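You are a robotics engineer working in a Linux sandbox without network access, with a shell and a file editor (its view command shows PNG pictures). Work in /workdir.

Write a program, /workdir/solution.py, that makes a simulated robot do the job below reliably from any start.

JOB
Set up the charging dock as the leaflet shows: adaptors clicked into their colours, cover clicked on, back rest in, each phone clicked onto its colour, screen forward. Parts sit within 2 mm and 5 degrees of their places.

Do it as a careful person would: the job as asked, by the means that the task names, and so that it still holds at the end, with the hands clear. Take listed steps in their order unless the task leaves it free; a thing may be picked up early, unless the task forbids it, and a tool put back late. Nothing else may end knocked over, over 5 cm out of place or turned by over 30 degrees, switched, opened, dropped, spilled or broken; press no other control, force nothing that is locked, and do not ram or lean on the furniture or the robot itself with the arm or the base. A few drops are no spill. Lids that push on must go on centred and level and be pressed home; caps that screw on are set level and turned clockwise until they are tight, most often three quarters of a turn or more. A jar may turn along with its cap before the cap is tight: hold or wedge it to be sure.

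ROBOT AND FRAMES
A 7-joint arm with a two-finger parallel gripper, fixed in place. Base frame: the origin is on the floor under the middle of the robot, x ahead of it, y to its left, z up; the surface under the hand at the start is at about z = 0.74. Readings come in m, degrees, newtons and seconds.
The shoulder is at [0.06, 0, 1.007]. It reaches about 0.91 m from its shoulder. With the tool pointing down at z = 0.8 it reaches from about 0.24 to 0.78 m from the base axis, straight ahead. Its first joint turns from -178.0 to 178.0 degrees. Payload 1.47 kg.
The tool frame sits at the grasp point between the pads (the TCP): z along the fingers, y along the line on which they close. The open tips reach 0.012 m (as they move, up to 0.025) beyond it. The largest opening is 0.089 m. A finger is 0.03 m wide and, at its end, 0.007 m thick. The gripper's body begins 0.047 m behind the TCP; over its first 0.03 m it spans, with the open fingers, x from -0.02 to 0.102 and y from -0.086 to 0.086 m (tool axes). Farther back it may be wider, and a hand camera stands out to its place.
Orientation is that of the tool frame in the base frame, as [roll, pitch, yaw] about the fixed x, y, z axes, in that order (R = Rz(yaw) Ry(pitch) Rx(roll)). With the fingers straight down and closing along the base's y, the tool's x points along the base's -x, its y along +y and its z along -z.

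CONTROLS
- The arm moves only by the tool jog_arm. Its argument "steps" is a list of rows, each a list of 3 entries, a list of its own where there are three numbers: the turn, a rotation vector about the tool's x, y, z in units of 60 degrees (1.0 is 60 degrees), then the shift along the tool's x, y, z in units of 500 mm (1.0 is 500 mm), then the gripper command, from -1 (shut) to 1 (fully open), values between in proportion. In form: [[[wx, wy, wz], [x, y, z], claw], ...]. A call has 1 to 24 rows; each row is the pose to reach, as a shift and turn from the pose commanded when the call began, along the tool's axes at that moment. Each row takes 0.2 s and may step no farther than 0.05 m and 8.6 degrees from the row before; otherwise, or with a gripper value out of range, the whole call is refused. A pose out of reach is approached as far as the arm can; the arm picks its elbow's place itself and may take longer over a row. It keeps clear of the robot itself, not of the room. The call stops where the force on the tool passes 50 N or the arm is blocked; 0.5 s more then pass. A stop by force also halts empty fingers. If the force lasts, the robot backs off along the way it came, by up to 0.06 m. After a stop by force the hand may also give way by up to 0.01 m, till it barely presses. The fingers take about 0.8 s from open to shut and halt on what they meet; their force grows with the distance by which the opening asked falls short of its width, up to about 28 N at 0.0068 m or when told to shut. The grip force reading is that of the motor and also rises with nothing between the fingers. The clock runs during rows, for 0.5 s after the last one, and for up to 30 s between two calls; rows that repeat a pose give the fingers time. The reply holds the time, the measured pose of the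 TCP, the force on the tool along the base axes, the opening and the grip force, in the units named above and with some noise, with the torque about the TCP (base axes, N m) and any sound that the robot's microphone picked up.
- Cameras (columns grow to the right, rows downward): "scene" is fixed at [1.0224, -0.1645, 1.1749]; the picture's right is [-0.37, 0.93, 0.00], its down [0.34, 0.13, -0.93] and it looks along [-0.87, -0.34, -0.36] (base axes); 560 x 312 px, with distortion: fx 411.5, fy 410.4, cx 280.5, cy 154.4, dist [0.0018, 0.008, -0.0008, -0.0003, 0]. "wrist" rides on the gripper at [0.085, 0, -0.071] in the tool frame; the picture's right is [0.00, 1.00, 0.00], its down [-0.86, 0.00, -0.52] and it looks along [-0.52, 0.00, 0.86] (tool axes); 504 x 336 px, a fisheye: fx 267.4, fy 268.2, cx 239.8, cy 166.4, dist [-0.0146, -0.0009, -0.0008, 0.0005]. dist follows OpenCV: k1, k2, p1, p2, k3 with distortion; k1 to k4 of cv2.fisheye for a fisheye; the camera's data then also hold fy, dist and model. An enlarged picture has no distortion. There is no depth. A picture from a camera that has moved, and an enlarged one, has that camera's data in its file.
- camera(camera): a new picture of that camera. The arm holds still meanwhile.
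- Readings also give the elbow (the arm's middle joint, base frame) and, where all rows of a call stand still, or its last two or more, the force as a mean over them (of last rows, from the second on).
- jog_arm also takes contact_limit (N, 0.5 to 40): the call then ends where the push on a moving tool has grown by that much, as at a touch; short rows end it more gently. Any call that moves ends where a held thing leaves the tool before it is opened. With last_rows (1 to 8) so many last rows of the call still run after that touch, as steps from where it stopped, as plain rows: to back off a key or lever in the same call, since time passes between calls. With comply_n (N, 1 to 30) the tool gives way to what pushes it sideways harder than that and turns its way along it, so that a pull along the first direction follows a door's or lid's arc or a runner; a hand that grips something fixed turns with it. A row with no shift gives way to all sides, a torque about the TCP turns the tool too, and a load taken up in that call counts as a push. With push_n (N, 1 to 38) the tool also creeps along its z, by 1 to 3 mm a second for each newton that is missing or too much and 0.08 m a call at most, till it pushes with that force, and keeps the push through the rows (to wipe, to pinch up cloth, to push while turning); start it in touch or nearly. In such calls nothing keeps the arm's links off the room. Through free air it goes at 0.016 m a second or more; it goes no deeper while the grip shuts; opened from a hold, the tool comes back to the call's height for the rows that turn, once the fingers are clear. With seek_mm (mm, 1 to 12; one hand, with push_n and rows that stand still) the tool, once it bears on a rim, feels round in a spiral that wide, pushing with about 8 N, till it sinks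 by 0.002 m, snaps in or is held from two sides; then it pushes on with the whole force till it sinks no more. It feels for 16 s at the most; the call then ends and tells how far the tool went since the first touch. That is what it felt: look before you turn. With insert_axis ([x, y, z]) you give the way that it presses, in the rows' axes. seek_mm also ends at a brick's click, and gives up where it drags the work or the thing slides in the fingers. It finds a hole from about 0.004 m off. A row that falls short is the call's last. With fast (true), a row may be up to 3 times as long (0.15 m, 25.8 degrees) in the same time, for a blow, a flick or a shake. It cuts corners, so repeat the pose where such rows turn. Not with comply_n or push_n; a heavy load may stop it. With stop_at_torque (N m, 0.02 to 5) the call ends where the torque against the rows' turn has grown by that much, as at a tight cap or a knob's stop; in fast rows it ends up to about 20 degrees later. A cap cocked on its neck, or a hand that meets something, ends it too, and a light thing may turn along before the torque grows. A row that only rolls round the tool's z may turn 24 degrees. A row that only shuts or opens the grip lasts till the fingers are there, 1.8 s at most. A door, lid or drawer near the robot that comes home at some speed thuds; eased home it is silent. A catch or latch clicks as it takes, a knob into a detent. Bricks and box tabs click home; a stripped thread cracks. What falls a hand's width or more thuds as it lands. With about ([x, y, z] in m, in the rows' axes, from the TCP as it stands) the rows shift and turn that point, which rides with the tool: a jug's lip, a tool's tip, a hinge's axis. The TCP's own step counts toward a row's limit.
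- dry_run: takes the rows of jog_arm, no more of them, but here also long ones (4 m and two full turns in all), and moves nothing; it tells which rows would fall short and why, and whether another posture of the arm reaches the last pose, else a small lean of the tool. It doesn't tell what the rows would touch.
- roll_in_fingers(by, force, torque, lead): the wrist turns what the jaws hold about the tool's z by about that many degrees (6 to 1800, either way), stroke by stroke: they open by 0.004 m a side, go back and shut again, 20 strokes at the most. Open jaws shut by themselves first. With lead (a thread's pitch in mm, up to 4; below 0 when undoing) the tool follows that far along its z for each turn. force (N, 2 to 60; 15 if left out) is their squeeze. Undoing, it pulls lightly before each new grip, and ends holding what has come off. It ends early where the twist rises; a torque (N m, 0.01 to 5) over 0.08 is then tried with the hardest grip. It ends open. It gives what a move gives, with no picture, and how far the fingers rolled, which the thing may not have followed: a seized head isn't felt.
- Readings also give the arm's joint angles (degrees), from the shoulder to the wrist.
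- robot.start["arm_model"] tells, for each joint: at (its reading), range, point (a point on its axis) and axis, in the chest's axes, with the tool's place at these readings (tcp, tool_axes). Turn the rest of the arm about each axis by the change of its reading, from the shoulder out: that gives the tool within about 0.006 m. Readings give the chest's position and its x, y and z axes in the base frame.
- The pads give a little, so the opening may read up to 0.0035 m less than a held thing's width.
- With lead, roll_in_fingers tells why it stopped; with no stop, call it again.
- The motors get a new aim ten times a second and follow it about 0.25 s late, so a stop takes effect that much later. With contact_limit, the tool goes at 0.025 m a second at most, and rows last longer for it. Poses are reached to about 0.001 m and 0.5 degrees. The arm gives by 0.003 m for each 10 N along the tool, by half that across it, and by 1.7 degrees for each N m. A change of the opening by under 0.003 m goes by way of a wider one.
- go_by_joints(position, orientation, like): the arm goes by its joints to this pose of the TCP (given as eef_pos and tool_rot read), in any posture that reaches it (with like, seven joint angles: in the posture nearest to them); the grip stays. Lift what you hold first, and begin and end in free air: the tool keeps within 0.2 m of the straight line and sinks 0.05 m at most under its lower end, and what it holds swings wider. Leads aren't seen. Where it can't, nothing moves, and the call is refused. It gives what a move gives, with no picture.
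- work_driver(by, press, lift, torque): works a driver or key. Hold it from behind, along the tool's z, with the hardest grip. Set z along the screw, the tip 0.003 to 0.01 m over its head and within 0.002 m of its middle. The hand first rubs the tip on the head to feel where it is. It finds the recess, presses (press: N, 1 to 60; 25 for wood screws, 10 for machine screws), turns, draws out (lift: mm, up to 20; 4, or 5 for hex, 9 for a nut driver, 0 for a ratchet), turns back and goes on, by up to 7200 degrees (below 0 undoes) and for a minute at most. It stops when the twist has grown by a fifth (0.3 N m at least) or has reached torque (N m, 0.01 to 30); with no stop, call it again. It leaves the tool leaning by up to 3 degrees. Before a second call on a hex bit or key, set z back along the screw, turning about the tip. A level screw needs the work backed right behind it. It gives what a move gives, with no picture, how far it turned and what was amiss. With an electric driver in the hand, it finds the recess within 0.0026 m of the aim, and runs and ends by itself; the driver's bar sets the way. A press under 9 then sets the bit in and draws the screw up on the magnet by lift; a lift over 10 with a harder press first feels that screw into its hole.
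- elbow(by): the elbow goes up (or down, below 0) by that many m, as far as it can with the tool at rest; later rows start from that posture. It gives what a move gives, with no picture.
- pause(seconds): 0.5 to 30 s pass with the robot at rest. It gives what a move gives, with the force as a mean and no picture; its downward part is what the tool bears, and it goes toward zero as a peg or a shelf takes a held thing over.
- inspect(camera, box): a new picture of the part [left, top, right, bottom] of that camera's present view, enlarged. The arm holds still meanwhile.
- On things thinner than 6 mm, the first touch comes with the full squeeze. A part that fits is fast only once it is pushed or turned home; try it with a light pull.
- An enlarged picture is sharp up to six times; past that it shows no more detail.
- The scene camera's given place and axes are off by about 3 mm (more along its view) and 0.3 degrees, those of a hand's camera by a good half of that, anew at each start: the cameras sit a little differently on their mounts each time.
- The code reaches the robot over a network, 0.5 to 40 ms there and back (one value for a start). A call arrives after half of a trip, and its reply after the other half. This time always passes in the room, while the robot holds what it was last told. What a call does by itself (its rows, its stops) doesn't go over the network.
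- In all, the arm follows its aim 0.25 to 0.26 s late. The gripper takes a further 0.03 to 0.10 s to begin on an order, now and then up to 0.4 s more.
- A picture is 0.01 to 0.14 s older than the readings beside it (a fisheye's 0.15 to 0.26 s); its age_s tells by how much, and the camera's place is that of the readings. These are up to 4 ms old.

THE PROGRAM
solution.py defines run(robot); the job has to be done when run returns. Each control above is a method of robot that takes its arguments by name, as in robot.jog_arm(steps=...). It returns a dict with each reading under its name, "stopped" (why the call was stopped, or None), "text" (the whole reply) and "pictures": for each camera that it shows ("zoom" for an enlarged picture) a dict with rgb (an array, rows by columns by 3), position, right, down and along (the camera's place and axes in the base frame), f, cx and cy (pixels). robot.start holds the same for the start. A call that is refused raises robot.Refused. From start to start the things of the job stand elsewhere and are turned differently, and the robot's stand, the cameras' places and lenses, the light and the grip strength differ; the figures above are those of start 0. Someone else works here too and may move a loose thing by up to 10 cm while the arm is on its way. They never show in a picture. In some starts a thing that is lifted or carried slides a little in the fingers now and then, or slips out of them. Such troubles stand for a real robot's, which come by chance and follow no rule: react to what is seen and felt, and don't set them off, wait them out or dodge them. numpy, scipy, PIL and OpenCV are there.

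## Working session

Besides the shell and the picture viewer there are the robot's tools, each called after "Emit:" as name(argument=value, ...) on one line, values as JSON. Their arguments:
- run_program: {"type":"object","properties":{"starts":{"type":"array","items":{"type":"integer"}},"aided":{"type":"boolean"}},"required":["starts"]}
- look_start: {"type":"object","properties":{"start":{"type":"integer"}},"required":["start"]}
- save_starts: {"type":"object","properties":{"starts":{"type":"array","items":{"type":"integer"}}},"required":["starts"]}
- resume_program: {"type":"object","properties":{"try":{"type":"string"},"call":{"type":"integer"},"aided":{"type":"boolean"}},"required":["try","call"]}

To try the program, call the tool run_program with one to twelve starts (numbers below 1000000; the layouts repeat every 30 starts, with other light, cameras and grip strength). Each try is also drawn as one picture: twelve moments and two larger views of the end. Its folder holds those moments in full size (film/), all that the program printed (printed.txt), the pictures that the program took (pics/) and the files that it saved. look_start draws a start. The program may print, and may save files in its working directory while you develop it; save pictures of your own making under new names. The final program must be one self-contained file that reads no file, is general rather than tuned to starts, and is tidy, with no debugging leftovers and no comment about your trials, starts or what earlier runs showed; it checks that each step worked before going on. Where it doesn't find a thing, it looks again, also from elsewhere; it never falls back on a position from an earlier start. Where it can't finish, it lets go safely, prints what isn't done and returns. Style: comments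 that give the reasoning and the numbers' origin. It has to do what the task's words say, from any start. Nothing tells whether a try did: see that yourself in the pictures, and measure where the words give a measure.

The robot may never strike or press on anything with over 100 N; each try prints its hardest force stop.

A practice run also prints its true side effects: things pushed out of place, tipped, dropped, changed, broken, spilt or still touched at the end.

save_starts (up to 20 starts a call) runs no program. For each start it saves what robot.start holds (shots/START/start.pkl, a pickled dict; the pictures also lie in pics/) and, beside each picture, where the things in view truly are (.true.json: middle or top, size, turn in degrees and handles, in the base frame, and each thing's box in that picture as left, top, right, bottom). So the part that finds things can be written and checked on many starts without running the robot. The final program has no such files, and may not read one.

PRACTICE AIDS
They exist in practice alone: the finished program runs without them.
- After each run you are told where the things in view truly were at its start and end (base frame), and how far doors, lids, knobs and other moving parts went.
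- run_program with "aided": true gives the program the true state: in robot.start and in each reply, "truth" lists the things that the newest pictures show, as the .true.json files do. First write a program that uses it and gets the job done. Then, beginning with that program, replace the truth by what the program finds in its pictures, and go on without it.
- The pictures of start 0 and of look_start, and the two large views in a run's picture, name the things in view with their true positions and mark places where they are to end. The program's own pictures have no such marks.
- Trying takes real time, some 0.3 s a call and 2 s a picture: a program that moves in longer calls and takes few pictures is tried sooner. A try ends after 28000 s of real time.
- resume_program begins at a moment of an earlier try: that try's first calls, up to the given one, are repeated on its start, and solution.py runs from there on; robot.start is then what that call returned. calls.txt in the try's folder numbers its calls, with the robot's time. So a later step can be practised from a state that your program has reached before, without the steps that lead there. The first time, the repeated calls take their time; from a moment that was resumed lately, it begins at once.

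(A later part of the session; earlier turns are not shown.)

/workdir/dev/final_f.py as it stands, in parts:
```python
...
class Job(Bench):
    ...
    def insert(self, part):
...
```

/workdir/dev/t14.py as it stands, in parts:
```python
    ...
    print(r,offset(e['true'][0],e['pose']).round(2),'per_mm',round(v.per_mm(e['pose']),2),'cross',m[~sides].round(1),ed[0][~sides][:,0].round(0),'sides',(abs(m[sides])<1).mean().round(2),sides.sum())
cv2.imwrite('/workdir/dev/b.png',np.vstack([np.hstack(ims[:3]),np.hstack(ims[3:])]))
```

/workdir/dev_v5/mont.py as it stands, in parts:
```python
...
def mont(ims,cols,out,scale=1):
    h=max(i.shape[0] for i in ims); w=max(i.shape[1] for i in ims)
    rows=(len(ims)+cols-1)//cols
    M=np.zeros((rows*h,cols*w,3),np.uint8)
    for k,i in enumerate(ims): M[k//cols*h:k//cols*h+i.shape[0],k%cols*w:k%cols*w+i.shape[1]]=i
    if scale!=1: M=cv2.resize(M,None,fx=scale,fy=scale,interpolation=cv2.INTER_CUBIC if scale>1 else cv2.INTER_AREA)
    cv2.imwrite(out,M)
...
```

View /workdir/dev/a.png

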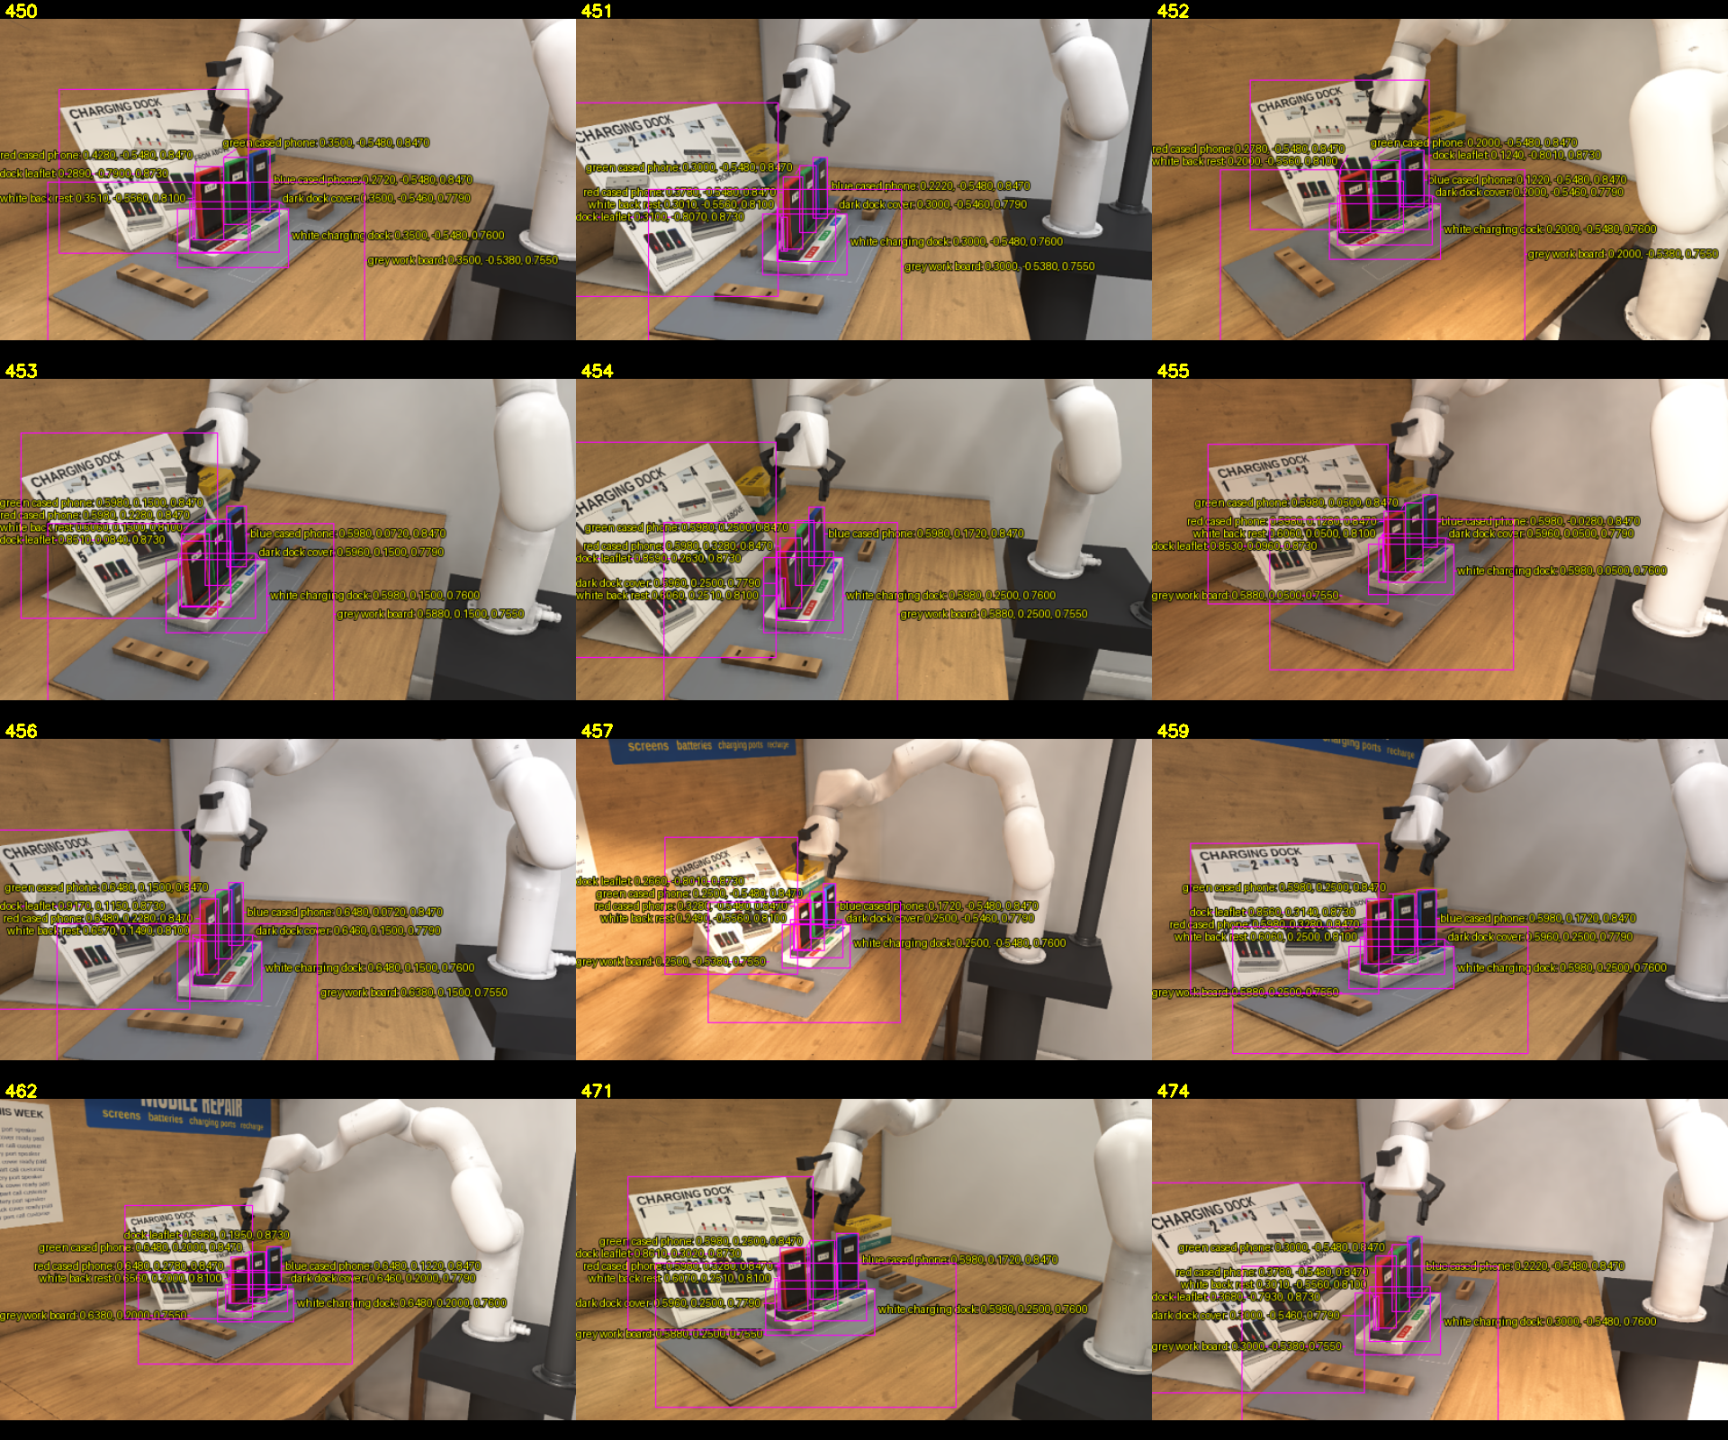

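Emit:
run_program(starts=[1007,1012,1013,1017,1018,1028,1030,1031,1034,1035,1036,1045])

```text
start 1007: the program ran to its end; ended at 494 s after 384 calls; force stops 0; side effects: none; picture: runs/084_start1007/film.png
truly, at the start (base frame, m): white back rest middle [0.746, 0.2, 0.784], turned -90.0 degrees; red adaptor middle [0.698, 0.415, 0.766], turned -90.0 degrees; green adaptor middle [0.578, 0.415, 0.766], turned -90.0 degrees; blue adaptor middle [0.638, 0.415, 0.766], turned -90.0 degrees; dark dock cover middle [0.419, 0.254, 0.747], turned 66.0 degrees; red cased phone middle [0.716, -0.069, 0.812], turned -90.0 degrees; green cased phone middle [0.56, 0.005, 0.812], turned -90.0 degrees; blue cased phone middle [0.638, -0.032, 0.812], turned -90.0 degrees; white charging dock middle [0.648, 0.2, 0.76], turned -90.0 degrees; grey work board middle [0.638, 0.2, 0.755], turned -90.0 degrees
truly, at the end (base frame, m): white back rest middle [0.657, 0.2, 0.81], turned -90.0 degrees; dark dock cover middle [0.646, 0.2, 0.779], turned -90.0 degrees; red cased phone middle [0.648, 0.278, 0.847], turned -90.0 degrees; green cased phone middle [0.648, 0.2, 0.847], turned -90.0 degrees; blue cased phone middle [0.648, 0.122, 0.847], turned -90.0 degrees; white charging dock middle [0.648, 0.2, 0.76], turned -90.0 degrees; grey work board middle [0.638, 0.2, 0.755], turned -90.0 degrees; dock leaflet middle [0.899, 0.109, 0.873], turned -87.0 degrees

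start 1012: the program ran to its end; ended at 512 s after 422 calls; force stops 0; side effects: none; picture: runs/084_start1012/film.png
truly, at the start (base frame, m): white back rest middle [0.25, -0.646, 0.784], turned 180.0 degrees; red adaptor middle [0.465, -0.598, 0.766], turned -180.0 degrees; green adaptor middle [0.465, -0.478, 0.766], turned 180.0 degrees; blue adaptor middle [0.465, -0.538, 0.766], turned -180.0 degrees; dark dock cover middle [0.275, -0.416, 0.755], turned 167.0 degrees; red cased phone middle [-0.019, -0.616, 0.812], turned -180.0 degrees; green cased phone middle [0.055, -0.46, 0.812], turned -180.0 degrees; blue cased phone middle [0.018, -0.538, 0.812], turned -180.0 degrees; white charging dock middle [0.25, -0.548, 0.76], turned 180.0 degrees; grey work board middle [0.25, -0.538, 0.755], turned 180.0 degrees
truly, at the end (base frame, m): white back rest middle [0.25, -0.556, 0.81], turned 180.0 degrees; dark dock cover middle [0.25, -0.546, 0.779], turned 180.0 degrees; red cased phone middle [0.328, -0.548, 0.847], turned 180.0 degrees; green cased phone middle [0.25, -0.548, 0.847], turned 180.0 degrees; blue cased phone middle [0.172, -0.548, 0.847], turned -180.0 degrees; white charging dock middle [0.25, -0.548, 0.76], turned 180.0 degrees; grey work board middle [0.25, -0.538, 0.755], turned -180.0 degrees; dock leaflet middle [0.163, -0.821, 0.873], turned -179.0 degrees
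green phone, attempt 1: it is not between the fingers

start 1013: the program ran to its end; ended at 755 s after 550 calls; force stops 0; side effects: none; picture: runs/084_start1013/film.png
truly, at the start (base frame, m): white back rest middle [0.2, -0.646, 0.784], turned 180.0 degrees; red adaptor middle [0.415, -0.598, 0.766], turned 180.0 degrees; green adaptor middle [0.415, -0.478, 0.766], turned 180.0 degrees; blue adaptor middle [0.415, -0.538, 0.766], turned 180.0 degrees; dark dock cover middle [0.198, -0.364, 0.753], turned 70.0 degrees; red cased phone middle [-0.069, -0.616, 0.812], turned 180.0 degrees; green cased phone middle [0.005, -0.46, 0.812], turned 180.0 degrees; blue cased phone middle [-0.032, -0.538, 0.812], turned 180.0 degrees; white charging dock middle [0.2, -0.548, 0.76], turned 180.0 degrees; grey work board middle [0.2, -0.538, 0.755], turned 180.0 degrees
truly, at the end (base frame, m): white back rest middle [0.201, -0.556, 0.81], turned 180.0 degrees; dark dock cover middle [0.2, -0.546, 0.779], turned 180.0 degrees; red cased phone middle [0.278, -0.548, 0.847], turned 180.0 degrees; green cased phone middle [0.2, -0.548, 0.847], turned 180.0 degrees; blue cased phone middle [0.122, -0.548, 0.847], turned -180.0 degrees; white charging dock middle [0.2, -0.548, 0.76], turned 180.0 degrees; grey work board middle [0.2, -0.538, 0.755], turned 180.0 degrees; dock leaflet middle [0.077, -0.794, 0.873], turned 178.0 degrees
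red phone, attempt 1: it was not held well
red phone, attempt 2: it first had to be set right
red phone, attempt 3: it first had to be set right

start 1017: the program ran to its end; ended at 464 s after 378 calls; force stops 0; side effects: none; picture: runs/084_start1017/film.png
truly, at the start (base frame, m): white back rest middle [0.2, -0.646, 0.784], turned -180.0 degrees; red adaptor middle [0.415, -0.598, 0.766], turned -180.0 degrees; green adaptor middle [0.415, -0.478, 0.766], turned 180.0 degrees; blue adaptor middle [0.415, -0.538, 0.766], turned -180.0 degrees; dark dock cover middle [0.234, -0.349, 0.752], turned -48.0 degrees; red cased phone middle [-0.069, -0.616, 0.812], turned -180.0 degrees; green cased phone middle [0.005, -0.46, 0.812], turned -180.0 degrees; blue cased phone middle [-0.032, -0.538, 0.812], turned -180.0 degrees; white charging dock middle [0.2, -0.548, 0.76], turned -180.0 degrees; grey work board middle [0.2, -0.538, 0.755], turned -180.0 degrees
truly, at the end (base frame, m): white back rest middle [0.2, -0.556, 0.81], turned 180.0 degrees; dark dock cover middle [0.2, -0.546, 0.779], turned 180.0 degrees; red cased phone middle [0.278, -0.548, 0.847], turned -180.0 degrees; green cased phone middle [0.2, -0.548, 0.847], turned -180.0 degrees; blue cased phone middle [0.122, -0.548, 0.847], turned -180.0 degrees; white charging dock middle [0.2, -0.548, 0.76], turned 180.0 degrees; grey work board middle [0.2, -0.538, 0.755], turned -180.0 degrees; dock leaflet middle [0.283, -0.806, 0.873], turned 180.0 degrees
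green phone, attempt 1: it met something over its seat

start 1018: the program ran to its end; ended at 464 s after 375 calls; force stops 0; side effects: none; picture: runs/084_start1018/film.png
truly, at the start (base frame, m): white back rest middle [0.3, -0.646, 0.784], turned -180.0 degrees; red adaptor middle [0.515, -0.598, 0.766], turned -180.0 degrees; green adaptor middle [0.515, -0.478, 0.766], turned 180.0 degrees; blue adaptor middle [0.515, -0.538, 0.766], turned -180.0 degrees; dark dock cover middle [0.178, -0.388, 0.753], turned -16.0 degrees; red cased phone middle [0.031, -0.616, 0.812], turned -180.0 degrees; green cased phone middle [0.105, -0.46, 0.812], turned -180.0 degrees; blue cased phone middle [0.068, -0.538, 0.812], turned -180.0 degrees; white charging dock middle [0.3, -0.548, 0.76], turned -180.0 degrees; grey work board middle [0.3, -0.538, 0.755], turned -180.0 degrees; dock leaflet middle [0.328, -0.811, 0.873], turned -179.0 degrees
truly, at the end (base frame, m): white back rest middle [0.3, -0.556, 0.81], turned -180.0 degrees; dark dock cover middle [0.3, -0.546, 0.779], turned -180.0 degrees; red cased phone middle [0.378, -0.548, 0.847], turned -180.0 degrees; green cased phone middle [0.3, -0.548, 0.847], turned -180.0 degrees; blue cased phone middle [0.222, -0.548, 0.847], turned -180.0 degrees; white charging dock middle [0.3, -0.548, 0.76], turned 180.0 degrees; grey work board middle [0.3, -0.538, 0.755], turned -180.0 degrees; dock leaflet middle [0.328, -0.811, 0.873], turned -179.0 degrees

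start 1028: the program ran to its end; ended at 474 s after 367 calls; force stops 0; side effects: none; picture: runs/084_start1028/film.png
truly, at the start (base frame, m): white back rest middle [0.2, -0.646, 0.784], turned 180.0 degrees; red adaptor middle [0.415, -0.598, 0.766], turned -180.0 degrees; green adaptor middle [0.415, -0.478, 0.766], turned 180.0 degrees; blue adaptor middle [0.415, -0.538, 0.766], turned -180.0 degrees; dark dock cover middle [0.002, -0.407, 0.755], turned -3.0 degrees; red cased phone middle [-0.069, -0.616, 0.812], turned -180.0 degrees; green cased phone middle [0.005, -0.46, 0.812], turned -180.0 degrees; blue cased phone middle [-0.032, -0.538, 0.812], turned -180.0 degrees
truly, at the end (base frame, m): white back rest middle [0.2, -0.557, 0.81], turned 180.0 degrees; dark dock cover middle [0.2, -0.546, 0.779], turned 180.0 degrees; red cased phone middle [0.278, -0.548, 0.847], turned 180.0 degrees; green cased phone middle [0.2, -0.548, 0.847], turned 180.0 degrees; blue cased phone middle [0.122, -0.548, 0.847], turned 180.0 degrees; white charging dock middle [0.2, -0.548, 0.76], turned 180.0 degrees; grey work board middle [0.2, -0.538, 0.755], turned 180.0 degrees; dock leaflet middle [0.167, -0.803, 0.873], turned -178.0 degrees

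start 1030: the program ran to its end; ended at 435 s after 357 calls; force stops 0; side effects: none; picture: runs/084_start1030/film.png
truly, at the start (base frame, m): white back rest middle [0.3, -0.646, 0.784], turned -180.0 degrees; red adaptor middle [0.515, -0.598, 0.766], turned -180.0 degrees; green adaptor middle [0.515, -0.478, 0.766], turned 180.0 degrees; blue adaptor middle [0.515, -0.538, 0.766], turned -180.0 degrees; dark dock cover middle [0.257, -0.397, 0.754], turned -143.0 degrees; red cased phone middle [0.031, -0.616, 0.812], turned -180.0 degrees; green cased phone middle [0.105, -0.46, 0.812], turned -180.0 degrees; blue cased phone middle [0.068, -0.538, 0.812], turned -180.0 degrees; white charging dock middle [0.3, -0.548, 0.76], turned -180.0 degrees
truly, at the end (base frame, m): white back rest middle [0.299, -0.557, 0.81], turned -180.0 degrees; dark dock cover middle [0.3, -0.546, 0.779], turned -180.0 degrees; red cased phone middle [0.378, -0.548, 0.847], turned 180.0 degrees; green cased phone middle [0.3, -0.548, 0.847], turned -180.0 degrees; blue cased phone middle [0.222, -0.548, 0.847], turned 180.0 degrees; white charging dock middle [0.3, -0.548, 0.76], turned 180.0 degrees; grey work board middle [0.3, -0.538, 0.755], turned -180.0 degrees; dock leaflet middle [0.299, -0.803, 0.873], turned -179.0 degrees

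start 1031: the program ran to its end; ended at 505 s after 394 calls; force stops 0; side effects: none; picture: runs/084_start1031/film.png
truly, at the start (base frame, m): white back rest middle [0.696, 0.3, 0.784], turned -90.0 degrees; red adaptor middle [0.648, 0.515, 0.766], turned -90.0 degrees; green adaptor middle [0.528, 0.515, 0.766], turned -90.0 degrees; blue adaptor middle [0.588, 0.515, 0.766], turned -90.0 degrees; dark dock cover middle [0.365, 0.375, 0.747], turned -105.0 degrees; red cased phone middle [0.666, 0.031, 0.812], turned -90.0 degrees; green cased phone middle [0.51, 0.105, 0.812], turned -90.0 degrees; blue cased phone middle [0.588, 0.068, 0.812], turned -90.0 degrees
truly, at the end (base frame, m): white back rest middle [0.606, 0.3, 0.81], turned -90.0 degrees; dark dock cover middle [0.596, 0.3, 0.779], turned -90.0 degrees; red cased phone middle [0.598, 0.378, 0.847], turned -90.0 degrees; green cased phone middle [0.598, 0.3, 0.847], turned -90.0 degrees; blue cased phone middle [0.598, 0.222, 0.847], turned -90.0 degrees; white charging dock middle [0.598, 0.3, 0.76], turned -90.0 degrees; grey work board middle [0.588, 0.3, 0.755], turned -90.0 degrees; dock leaflet middle [0.872, 0.199, 0.873], turned -91.0 degrees
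green phone, attempt 1: it did not go home

start 1034: the program ran to its end; ended at 439 s after 365 calls; force stops 0; side effects: none; picture: runs/084_start1034/film.png
truly, at the start (base frame, m): white back rest middle [0.696, 0.2, 0.784], turned -90.0 degrees; red adaptor middle [0.648, 0.415, 0.766], turned -90.0 degrees; green adaptor middle [0.528, 0.415, 0.766], turned -90.0 degrees; blue adaptor middle [0.588, 0.415, 0.766], turned -90.0 degrees; dark dock cover middle [0.496, 0.2, 0.755], turned -90.0 degrees; red cased phone middle [0.666, -0.069, 0.812], turned -90.0 degrees; green cased phone middle [0.51, 0.005, 0.812], turned -90.0 degrees; blue cased phone middle [0.588, -0.032, 0.812], turned -90.0 degrees; white charging dock middle [0.598, 0.2, 0.76], turned -90.0 degrees; grey work board middle [0.588, 0.2, 0.755], turned -90.0 degrees
truly, at the end (base frame, m): white back rest middle [0.606, 0.201, 0.81], turned -90.0 degrees; dark dock cover middle [0.596, 0.2, 0.779], turned -90.0 degrees; red cased phone middle [0.598, 0.278, 0.847], turned -90.0 degrees; green cased phone middle [0.598, 0.2, 0.847], turned -90.0 degrees; blue cased phone middle [0.598, 0.122, 0.847], turned -90.0 degrees; white charging dock middle [0.598, 0.2, 0.76], turned -90.0 degrees; grey work board middle [0.588, 0.2, 0.755], turned -90.0 degrees; dock leaflet middle [0.839, 0.198, 0.873], turned -90.0 degrees

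start 1035: the program ran to its end; ended at 531 s after 432 calls; force stops 0; side effects: none; picture: runs/084_start1035/film.png
truly, at the start (base frame, m): white back rest middle [0.3, -0.646, 0.784], turned 180.0 degrees; red adaptor middle [0.515, -0.598, 0.766], turned 180.0 degrees; green adaptor middle [0.515, -0.478, 0.766], turned 180.0 degrees; blue adaptor middle [0.515, -0.538, 0.766], turned 180.0 degrees; dark dock cover middle [0.311, -0.332, 0.751], turned -31.0 degrees; red cased phone middle [0.031, -0.616, 0.812], turned 180.0 degrees; green cased phone middle [0.105, -0.46, 0.812], turned 180.0 degrees; blue cased phone middle [0.068, -0.538, 0.812], turned 180.0 degrees; white charging dock middle [0.3, -0.548, 0.76], turned 180.0 degrees; grey work board middle [0.3, -0.538, 0.755], turned 180.0 degrees
truly, at the end (base frame, m): white back rest middle [0.301, -0.556, 0.81], turned -180.0 degrees; dark dock cover middle [0.3, -0.546, 0.779], turned -180.0 degrees; red cased phone middle [0.378, -0.548, 0.847], turned -180.0 degrees; green cased phone middle [0.3, -0.548, 0.847], turned 180.0 degrees; blue cased phone middle [0.222, -0.548, 0.847], turned -180.0 degrees; white charging dock middle [0.3, -0.548, 0.76], turned -180.0 degrees; grey work board middle [0.3, -0.538, 0.755], turned -180.0 degrees; dock leaflet middle [0.384, -0.814, 0.873], turned -179.0 degrees
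green adaptor, attempt 1: the arm did not get through
white back rest, attempt 1: it leant back

start 1036: the program ran to its end; ended at 506 s after 410 calls; force stops 0; side effects: none; picture: runs/084_start1036/film.png
truly, at the start (base frame, m): white back rest middle [0.25, -0.646, 0.784], turned 180.0 degrees; red adaptor middle [0.465, -0.598, 0.766], turned -180.0 degrees; green adaptor middle [0.465, -0.478, 0.766], turned 180.0 degrees; blue adaptor middle [0.465, -0.538, 0.766], turned -180.0 degrees; dark dock cover middle [0.221, -0.371, 0.753], turned 125.0 degrees; red cased phone middle [-0.019, -0.616, 0.812], turned -180.0 degrees; green cased phone middle [0.055, -0.46, 0.812], turned -180.0 degrees; blue cased phone middle [0.018, -0.538, 0.812], turned -180.0 degrees
truly, at the end (base frame, m): white back rest middle [0.251, -0.556, 0.81], turned 180.0 degrees; dark dock cover middle [0.25, -0.546, 0.779], turned 180.0 degrees; red cased phone middle [0.328, -0.548, 0.847], turned -180.0 degrees; green cased phone middle [0.25, -0.548, 0.847], turned -180.0 degrees; blue cased phone middle [0.172, -0.548, 0.847], turned -180.0 degrees; white charging dock middle [0.25, -0.548, 0.76], turned -180.0 degrees; grey work board middle [0.25, -0.538, 0.755], turned -180.0 degrees; dock leaflet middle [0.288, -0.799, 0.873], turned 176.0 degrees
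dark cover, attempt 1: it is not where it was

start 1045: the program ran to its end; ended at 457 s after 374 calls; force stops 0; side effects: none; picture: runs/084_start1045/film.png
truly, at the start (base frame, m): white back rest middle [0.696, 0.2, 0.784], turned -90.0 degrees; red adaptor middle [0.648, 0.415, 0.766], turned -90.0 degrees; green adaptor middle [0.528, 0.415, 0.766], turned -90.0 degrees; blue adaptor middle [0.588, 0.415, 0.766], turned -90.0 degrees; dark dock cover middle [0.665, 0.48, 0.755], turned 172.0 degrees; red cased phone middle [0.666, -0.069, 0.812], turned -90.0 degrees; green cased phone middle [0.51, 0.005, 0.812], turned -90.0 degrees; blue cased phone middle [0.588, -0.032, 0.812], turned -90.0 degrees; white charging dock middle [0.598, 0.2, 0.76], turned -90.0 degrees; grey work board middle [0.588, 0.2, 0.755], turned -90.0 degrees
truly, at the end (base frame, m): white back rest middle [0.606, 0.201, 0.81], turned -90.0 degrees; dark dock cover middle [0.596, 0.2, 0.779], turned -90.0 degrees; red cased phone middle [0.598, 0.278, 0.847], turned -90.0 degrees; green cased phone middle [0.598, 0.2, 0.847], turned -90.0 degrees; blue cased phone middle [0.598, 0.122, 0.847], turned -90.0 degrees; white charging dock middle [0.598, 0.2, 0.76], turned -90.0 degrees; grey work board middle [0.588, 0.2, 0.755], turned -90.0 degrees; dock leaflet middle [0.845, 0.203, 0.873], turned -91.0 degrees
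```

```bash
cd /workdir; cmp solution.py dev/final_f.py && cmp solution.py runs/084_start1045/solution.py && echo same
grep -n -i -E "open\(|pickle|truth|import os|start [0-9]|trial|debug|TODO" solution.py; grep -n "print(" solution.py
python3 - <<'E'
import cv2,glob,sys,re
sys.path.insert(0,'dev'); from mont import mont
ims=[]
for r in sorted(glob.glob('runs/084_start*')):
    f=sorted(glob.glob(r+'/film/*.png'))[-1]; im=cv2.imread(f); cv2.putText(im,r.split('start')[1],(5,18),0,0.6,(0,255,255),2); ims.append(im)
print(ims[0].shape); mont(ims,3,'dev/a.png',1)
# tries in which a part had to be searched for: the enlarged pictures of those searches
ims=[]
for r in sorted(glob.glob('runs/08[34]_start*')):
    t=open(r+'/printed.txt').read().strip()
    if not t: continue
    W=sorted(glob.glob(r+'/pics/*_wrist.png')); n=[int(w.split('/')[-1][:3]) for w in W]
    late=[k for k in n if k>70]
    print(r.split('start')[1],'|',t.replace('\n','; '),'|',late)
    for k in late[1::5]:
        f=f'{r}/pics/{k+1:03d}_zoom.png'; im=cv2.imread(f)
        if im is not None:
            im=cv2.resize(im,(300,300)); cv2.putText(im,f"{r.split('start')[1]}:{k}",(5,18),0,0.6,(0,255,255),2); ims.append(im)
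mont(ims,5,'dev/b.png',1)
E
```

```text
same
1557:                print(f"{name}, attempt {attempt + 1}: {setback}")
1595:        print(f"Gave up. {trouble}")
1596:        print("Not fitted:", ", ".join(part.name for part in job.parts if not part.fitted) or "nothing")
1600:        print(f"The hand could not withdraw: {setback}")
(400, 640, 3)
453 | dark cover, attempt 1: it is not where it was | [210, 216, 221, 229, 235]
454 | red phone, attempt 1: it was not held well | [380, 386, 392, 401, 408]
455 | blue adaptor, attempt 1: the arm did not get through; blue adaptor, attempt 2: the arm did not get through; blue adaptor, attempt 3: it first had to be set right; red phone, attempt 1: it was not held well | [186, 192, 197, 204, 210, 237, 242, 248, 255, 262, 299, 304, 310, 316, 322, 541, 546, 552, 560, 568]
459 | blue adaptor, attempt 1: the arm did not get through | [170, 176, 181, 188, 196]
474 | blue adaptor, attempt 1: the arm did not get through; green phone, attempt 1: it was not held well | [171, 177, 182, 189, 197, 384, 390, 396, 404, 410]
1012 | green phone, attempt 1: it is not between the fingers | [342, 347, 353, 361, 367]
1013 | red phone, attempt 1: it was not held well; red phone, attempt 2: it first had to be set right; red phone, attempt 3: it first had to be set right | [393, 400, 406, 414, 422, 456, 462, 469, 481, 488, 522, 528, 535, 542, 549]
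1017 | green phone, attempt 1: it met something over its seat | []
1031 | green phone, attempt 1: it did not go home | []
1035 | green adaptor, attempt 1: the arm did not get through; white back rest, attempt 1: it leant back | [117, 123, 129, 136, 144]
1036 | dark cover, attempt 1: it is not where it was | [210, 216, 222, 230, 237]
```

View /workdir/dev/a.png

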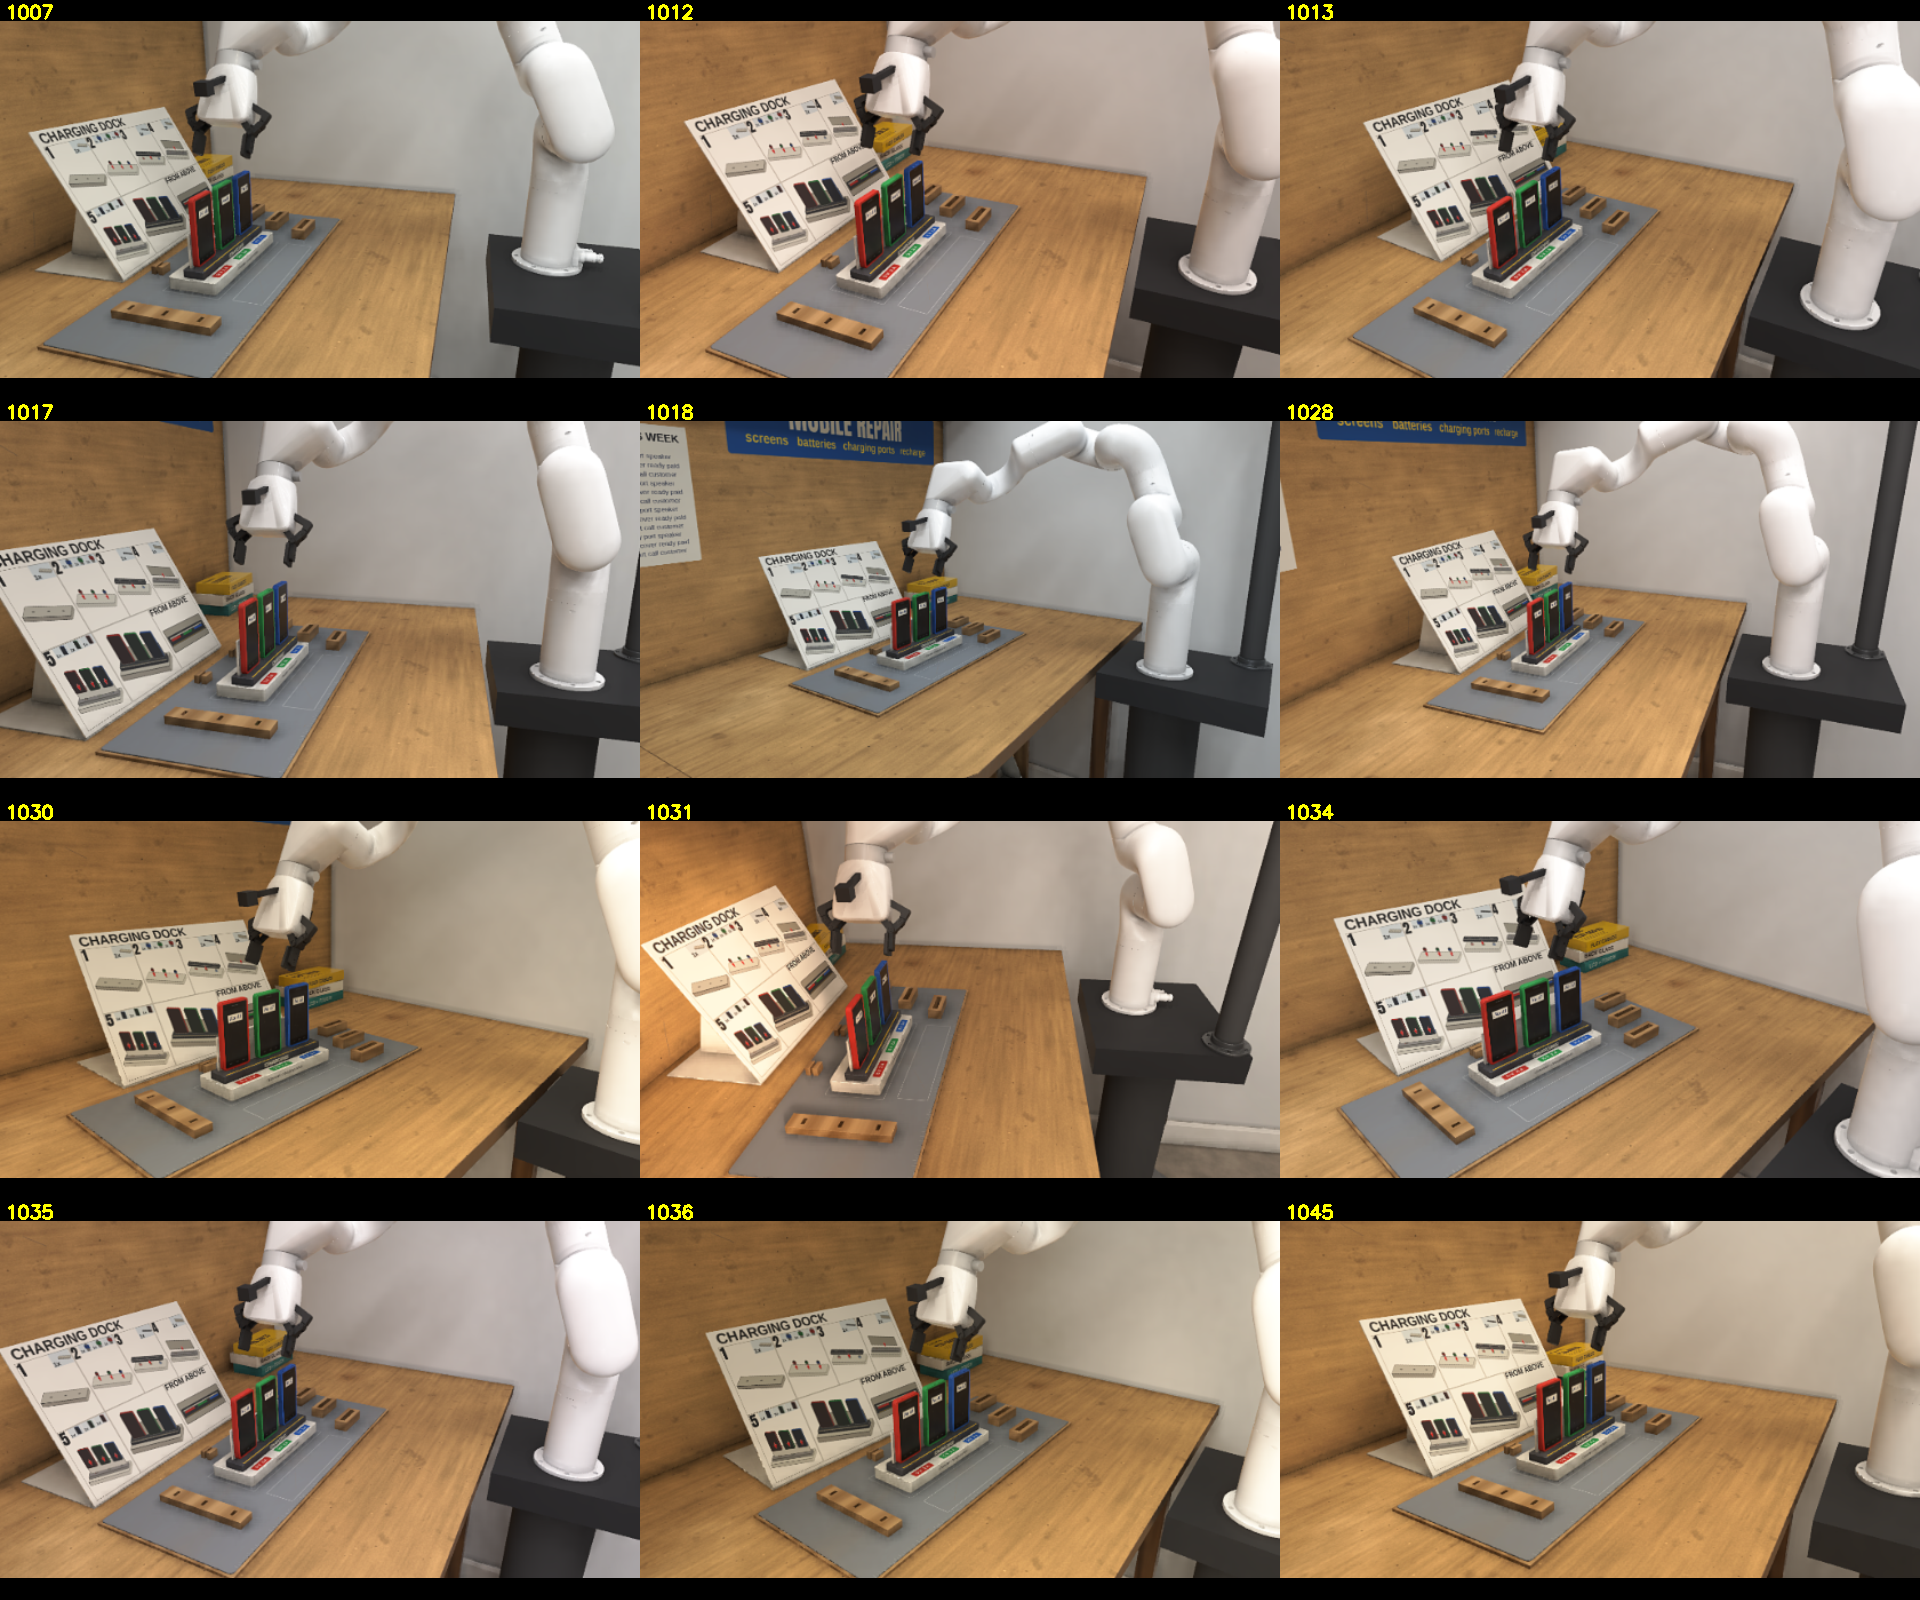

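View /workdir/dev/b.png

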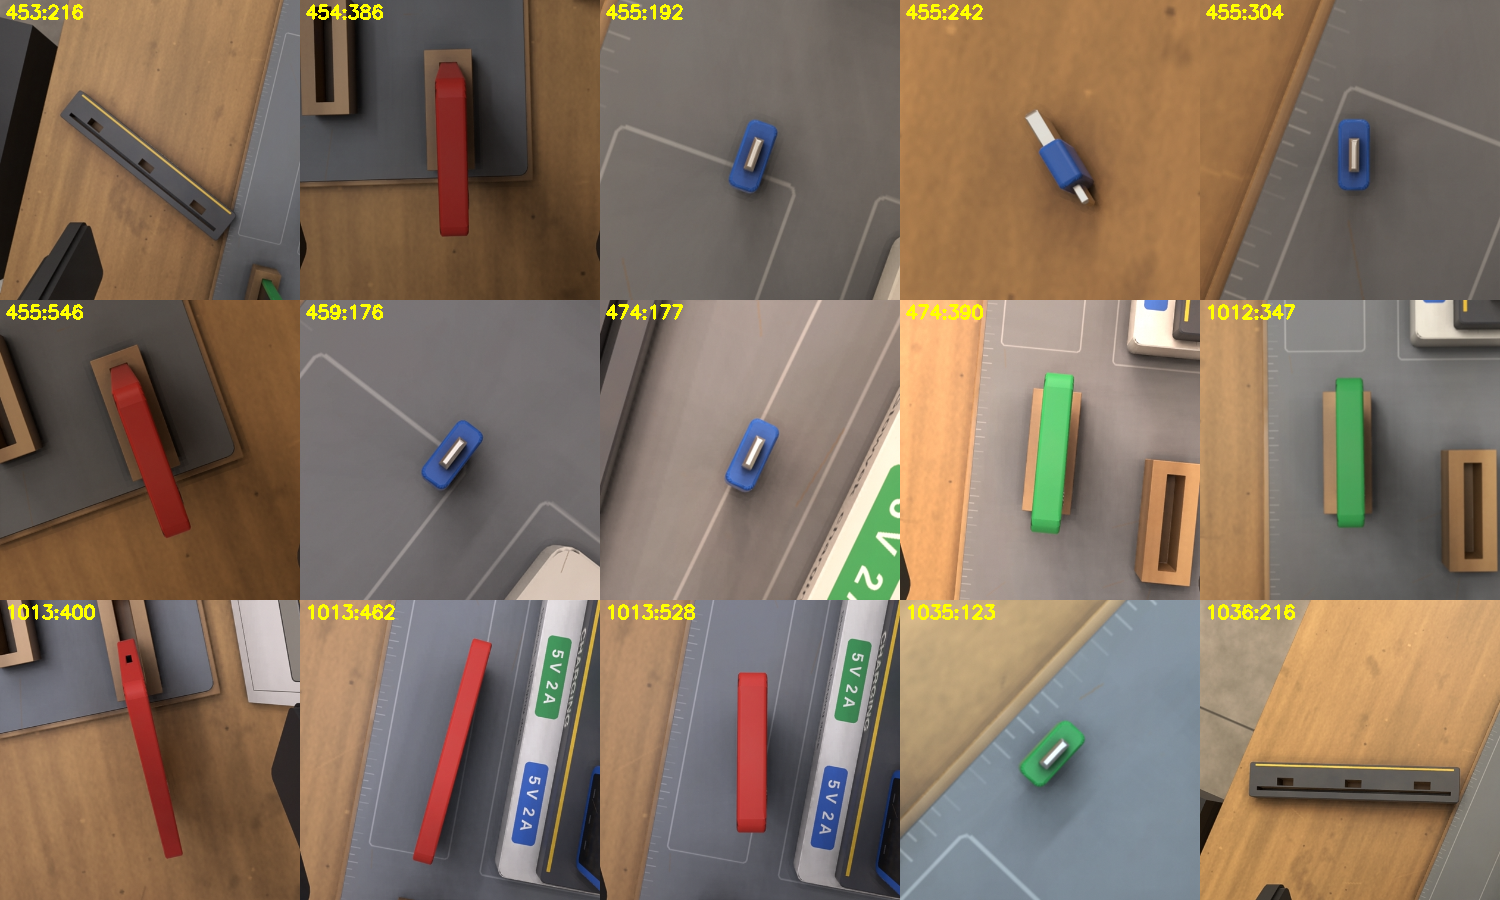

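```bash
cd /workdir && cmp solution.py dev/final_f.py && echo identical && python3 -c "import ast;ast.parse(open('solution.py').read());print('parses')" && wc -l solution.py && grep -nE "open\(|pickle|imwrite|imread|np\.(save|load)|\"truth\"|'truth'" solution.py; echo "grep done"
```

```text
identical
parses
1600 solution.py
grep done
```

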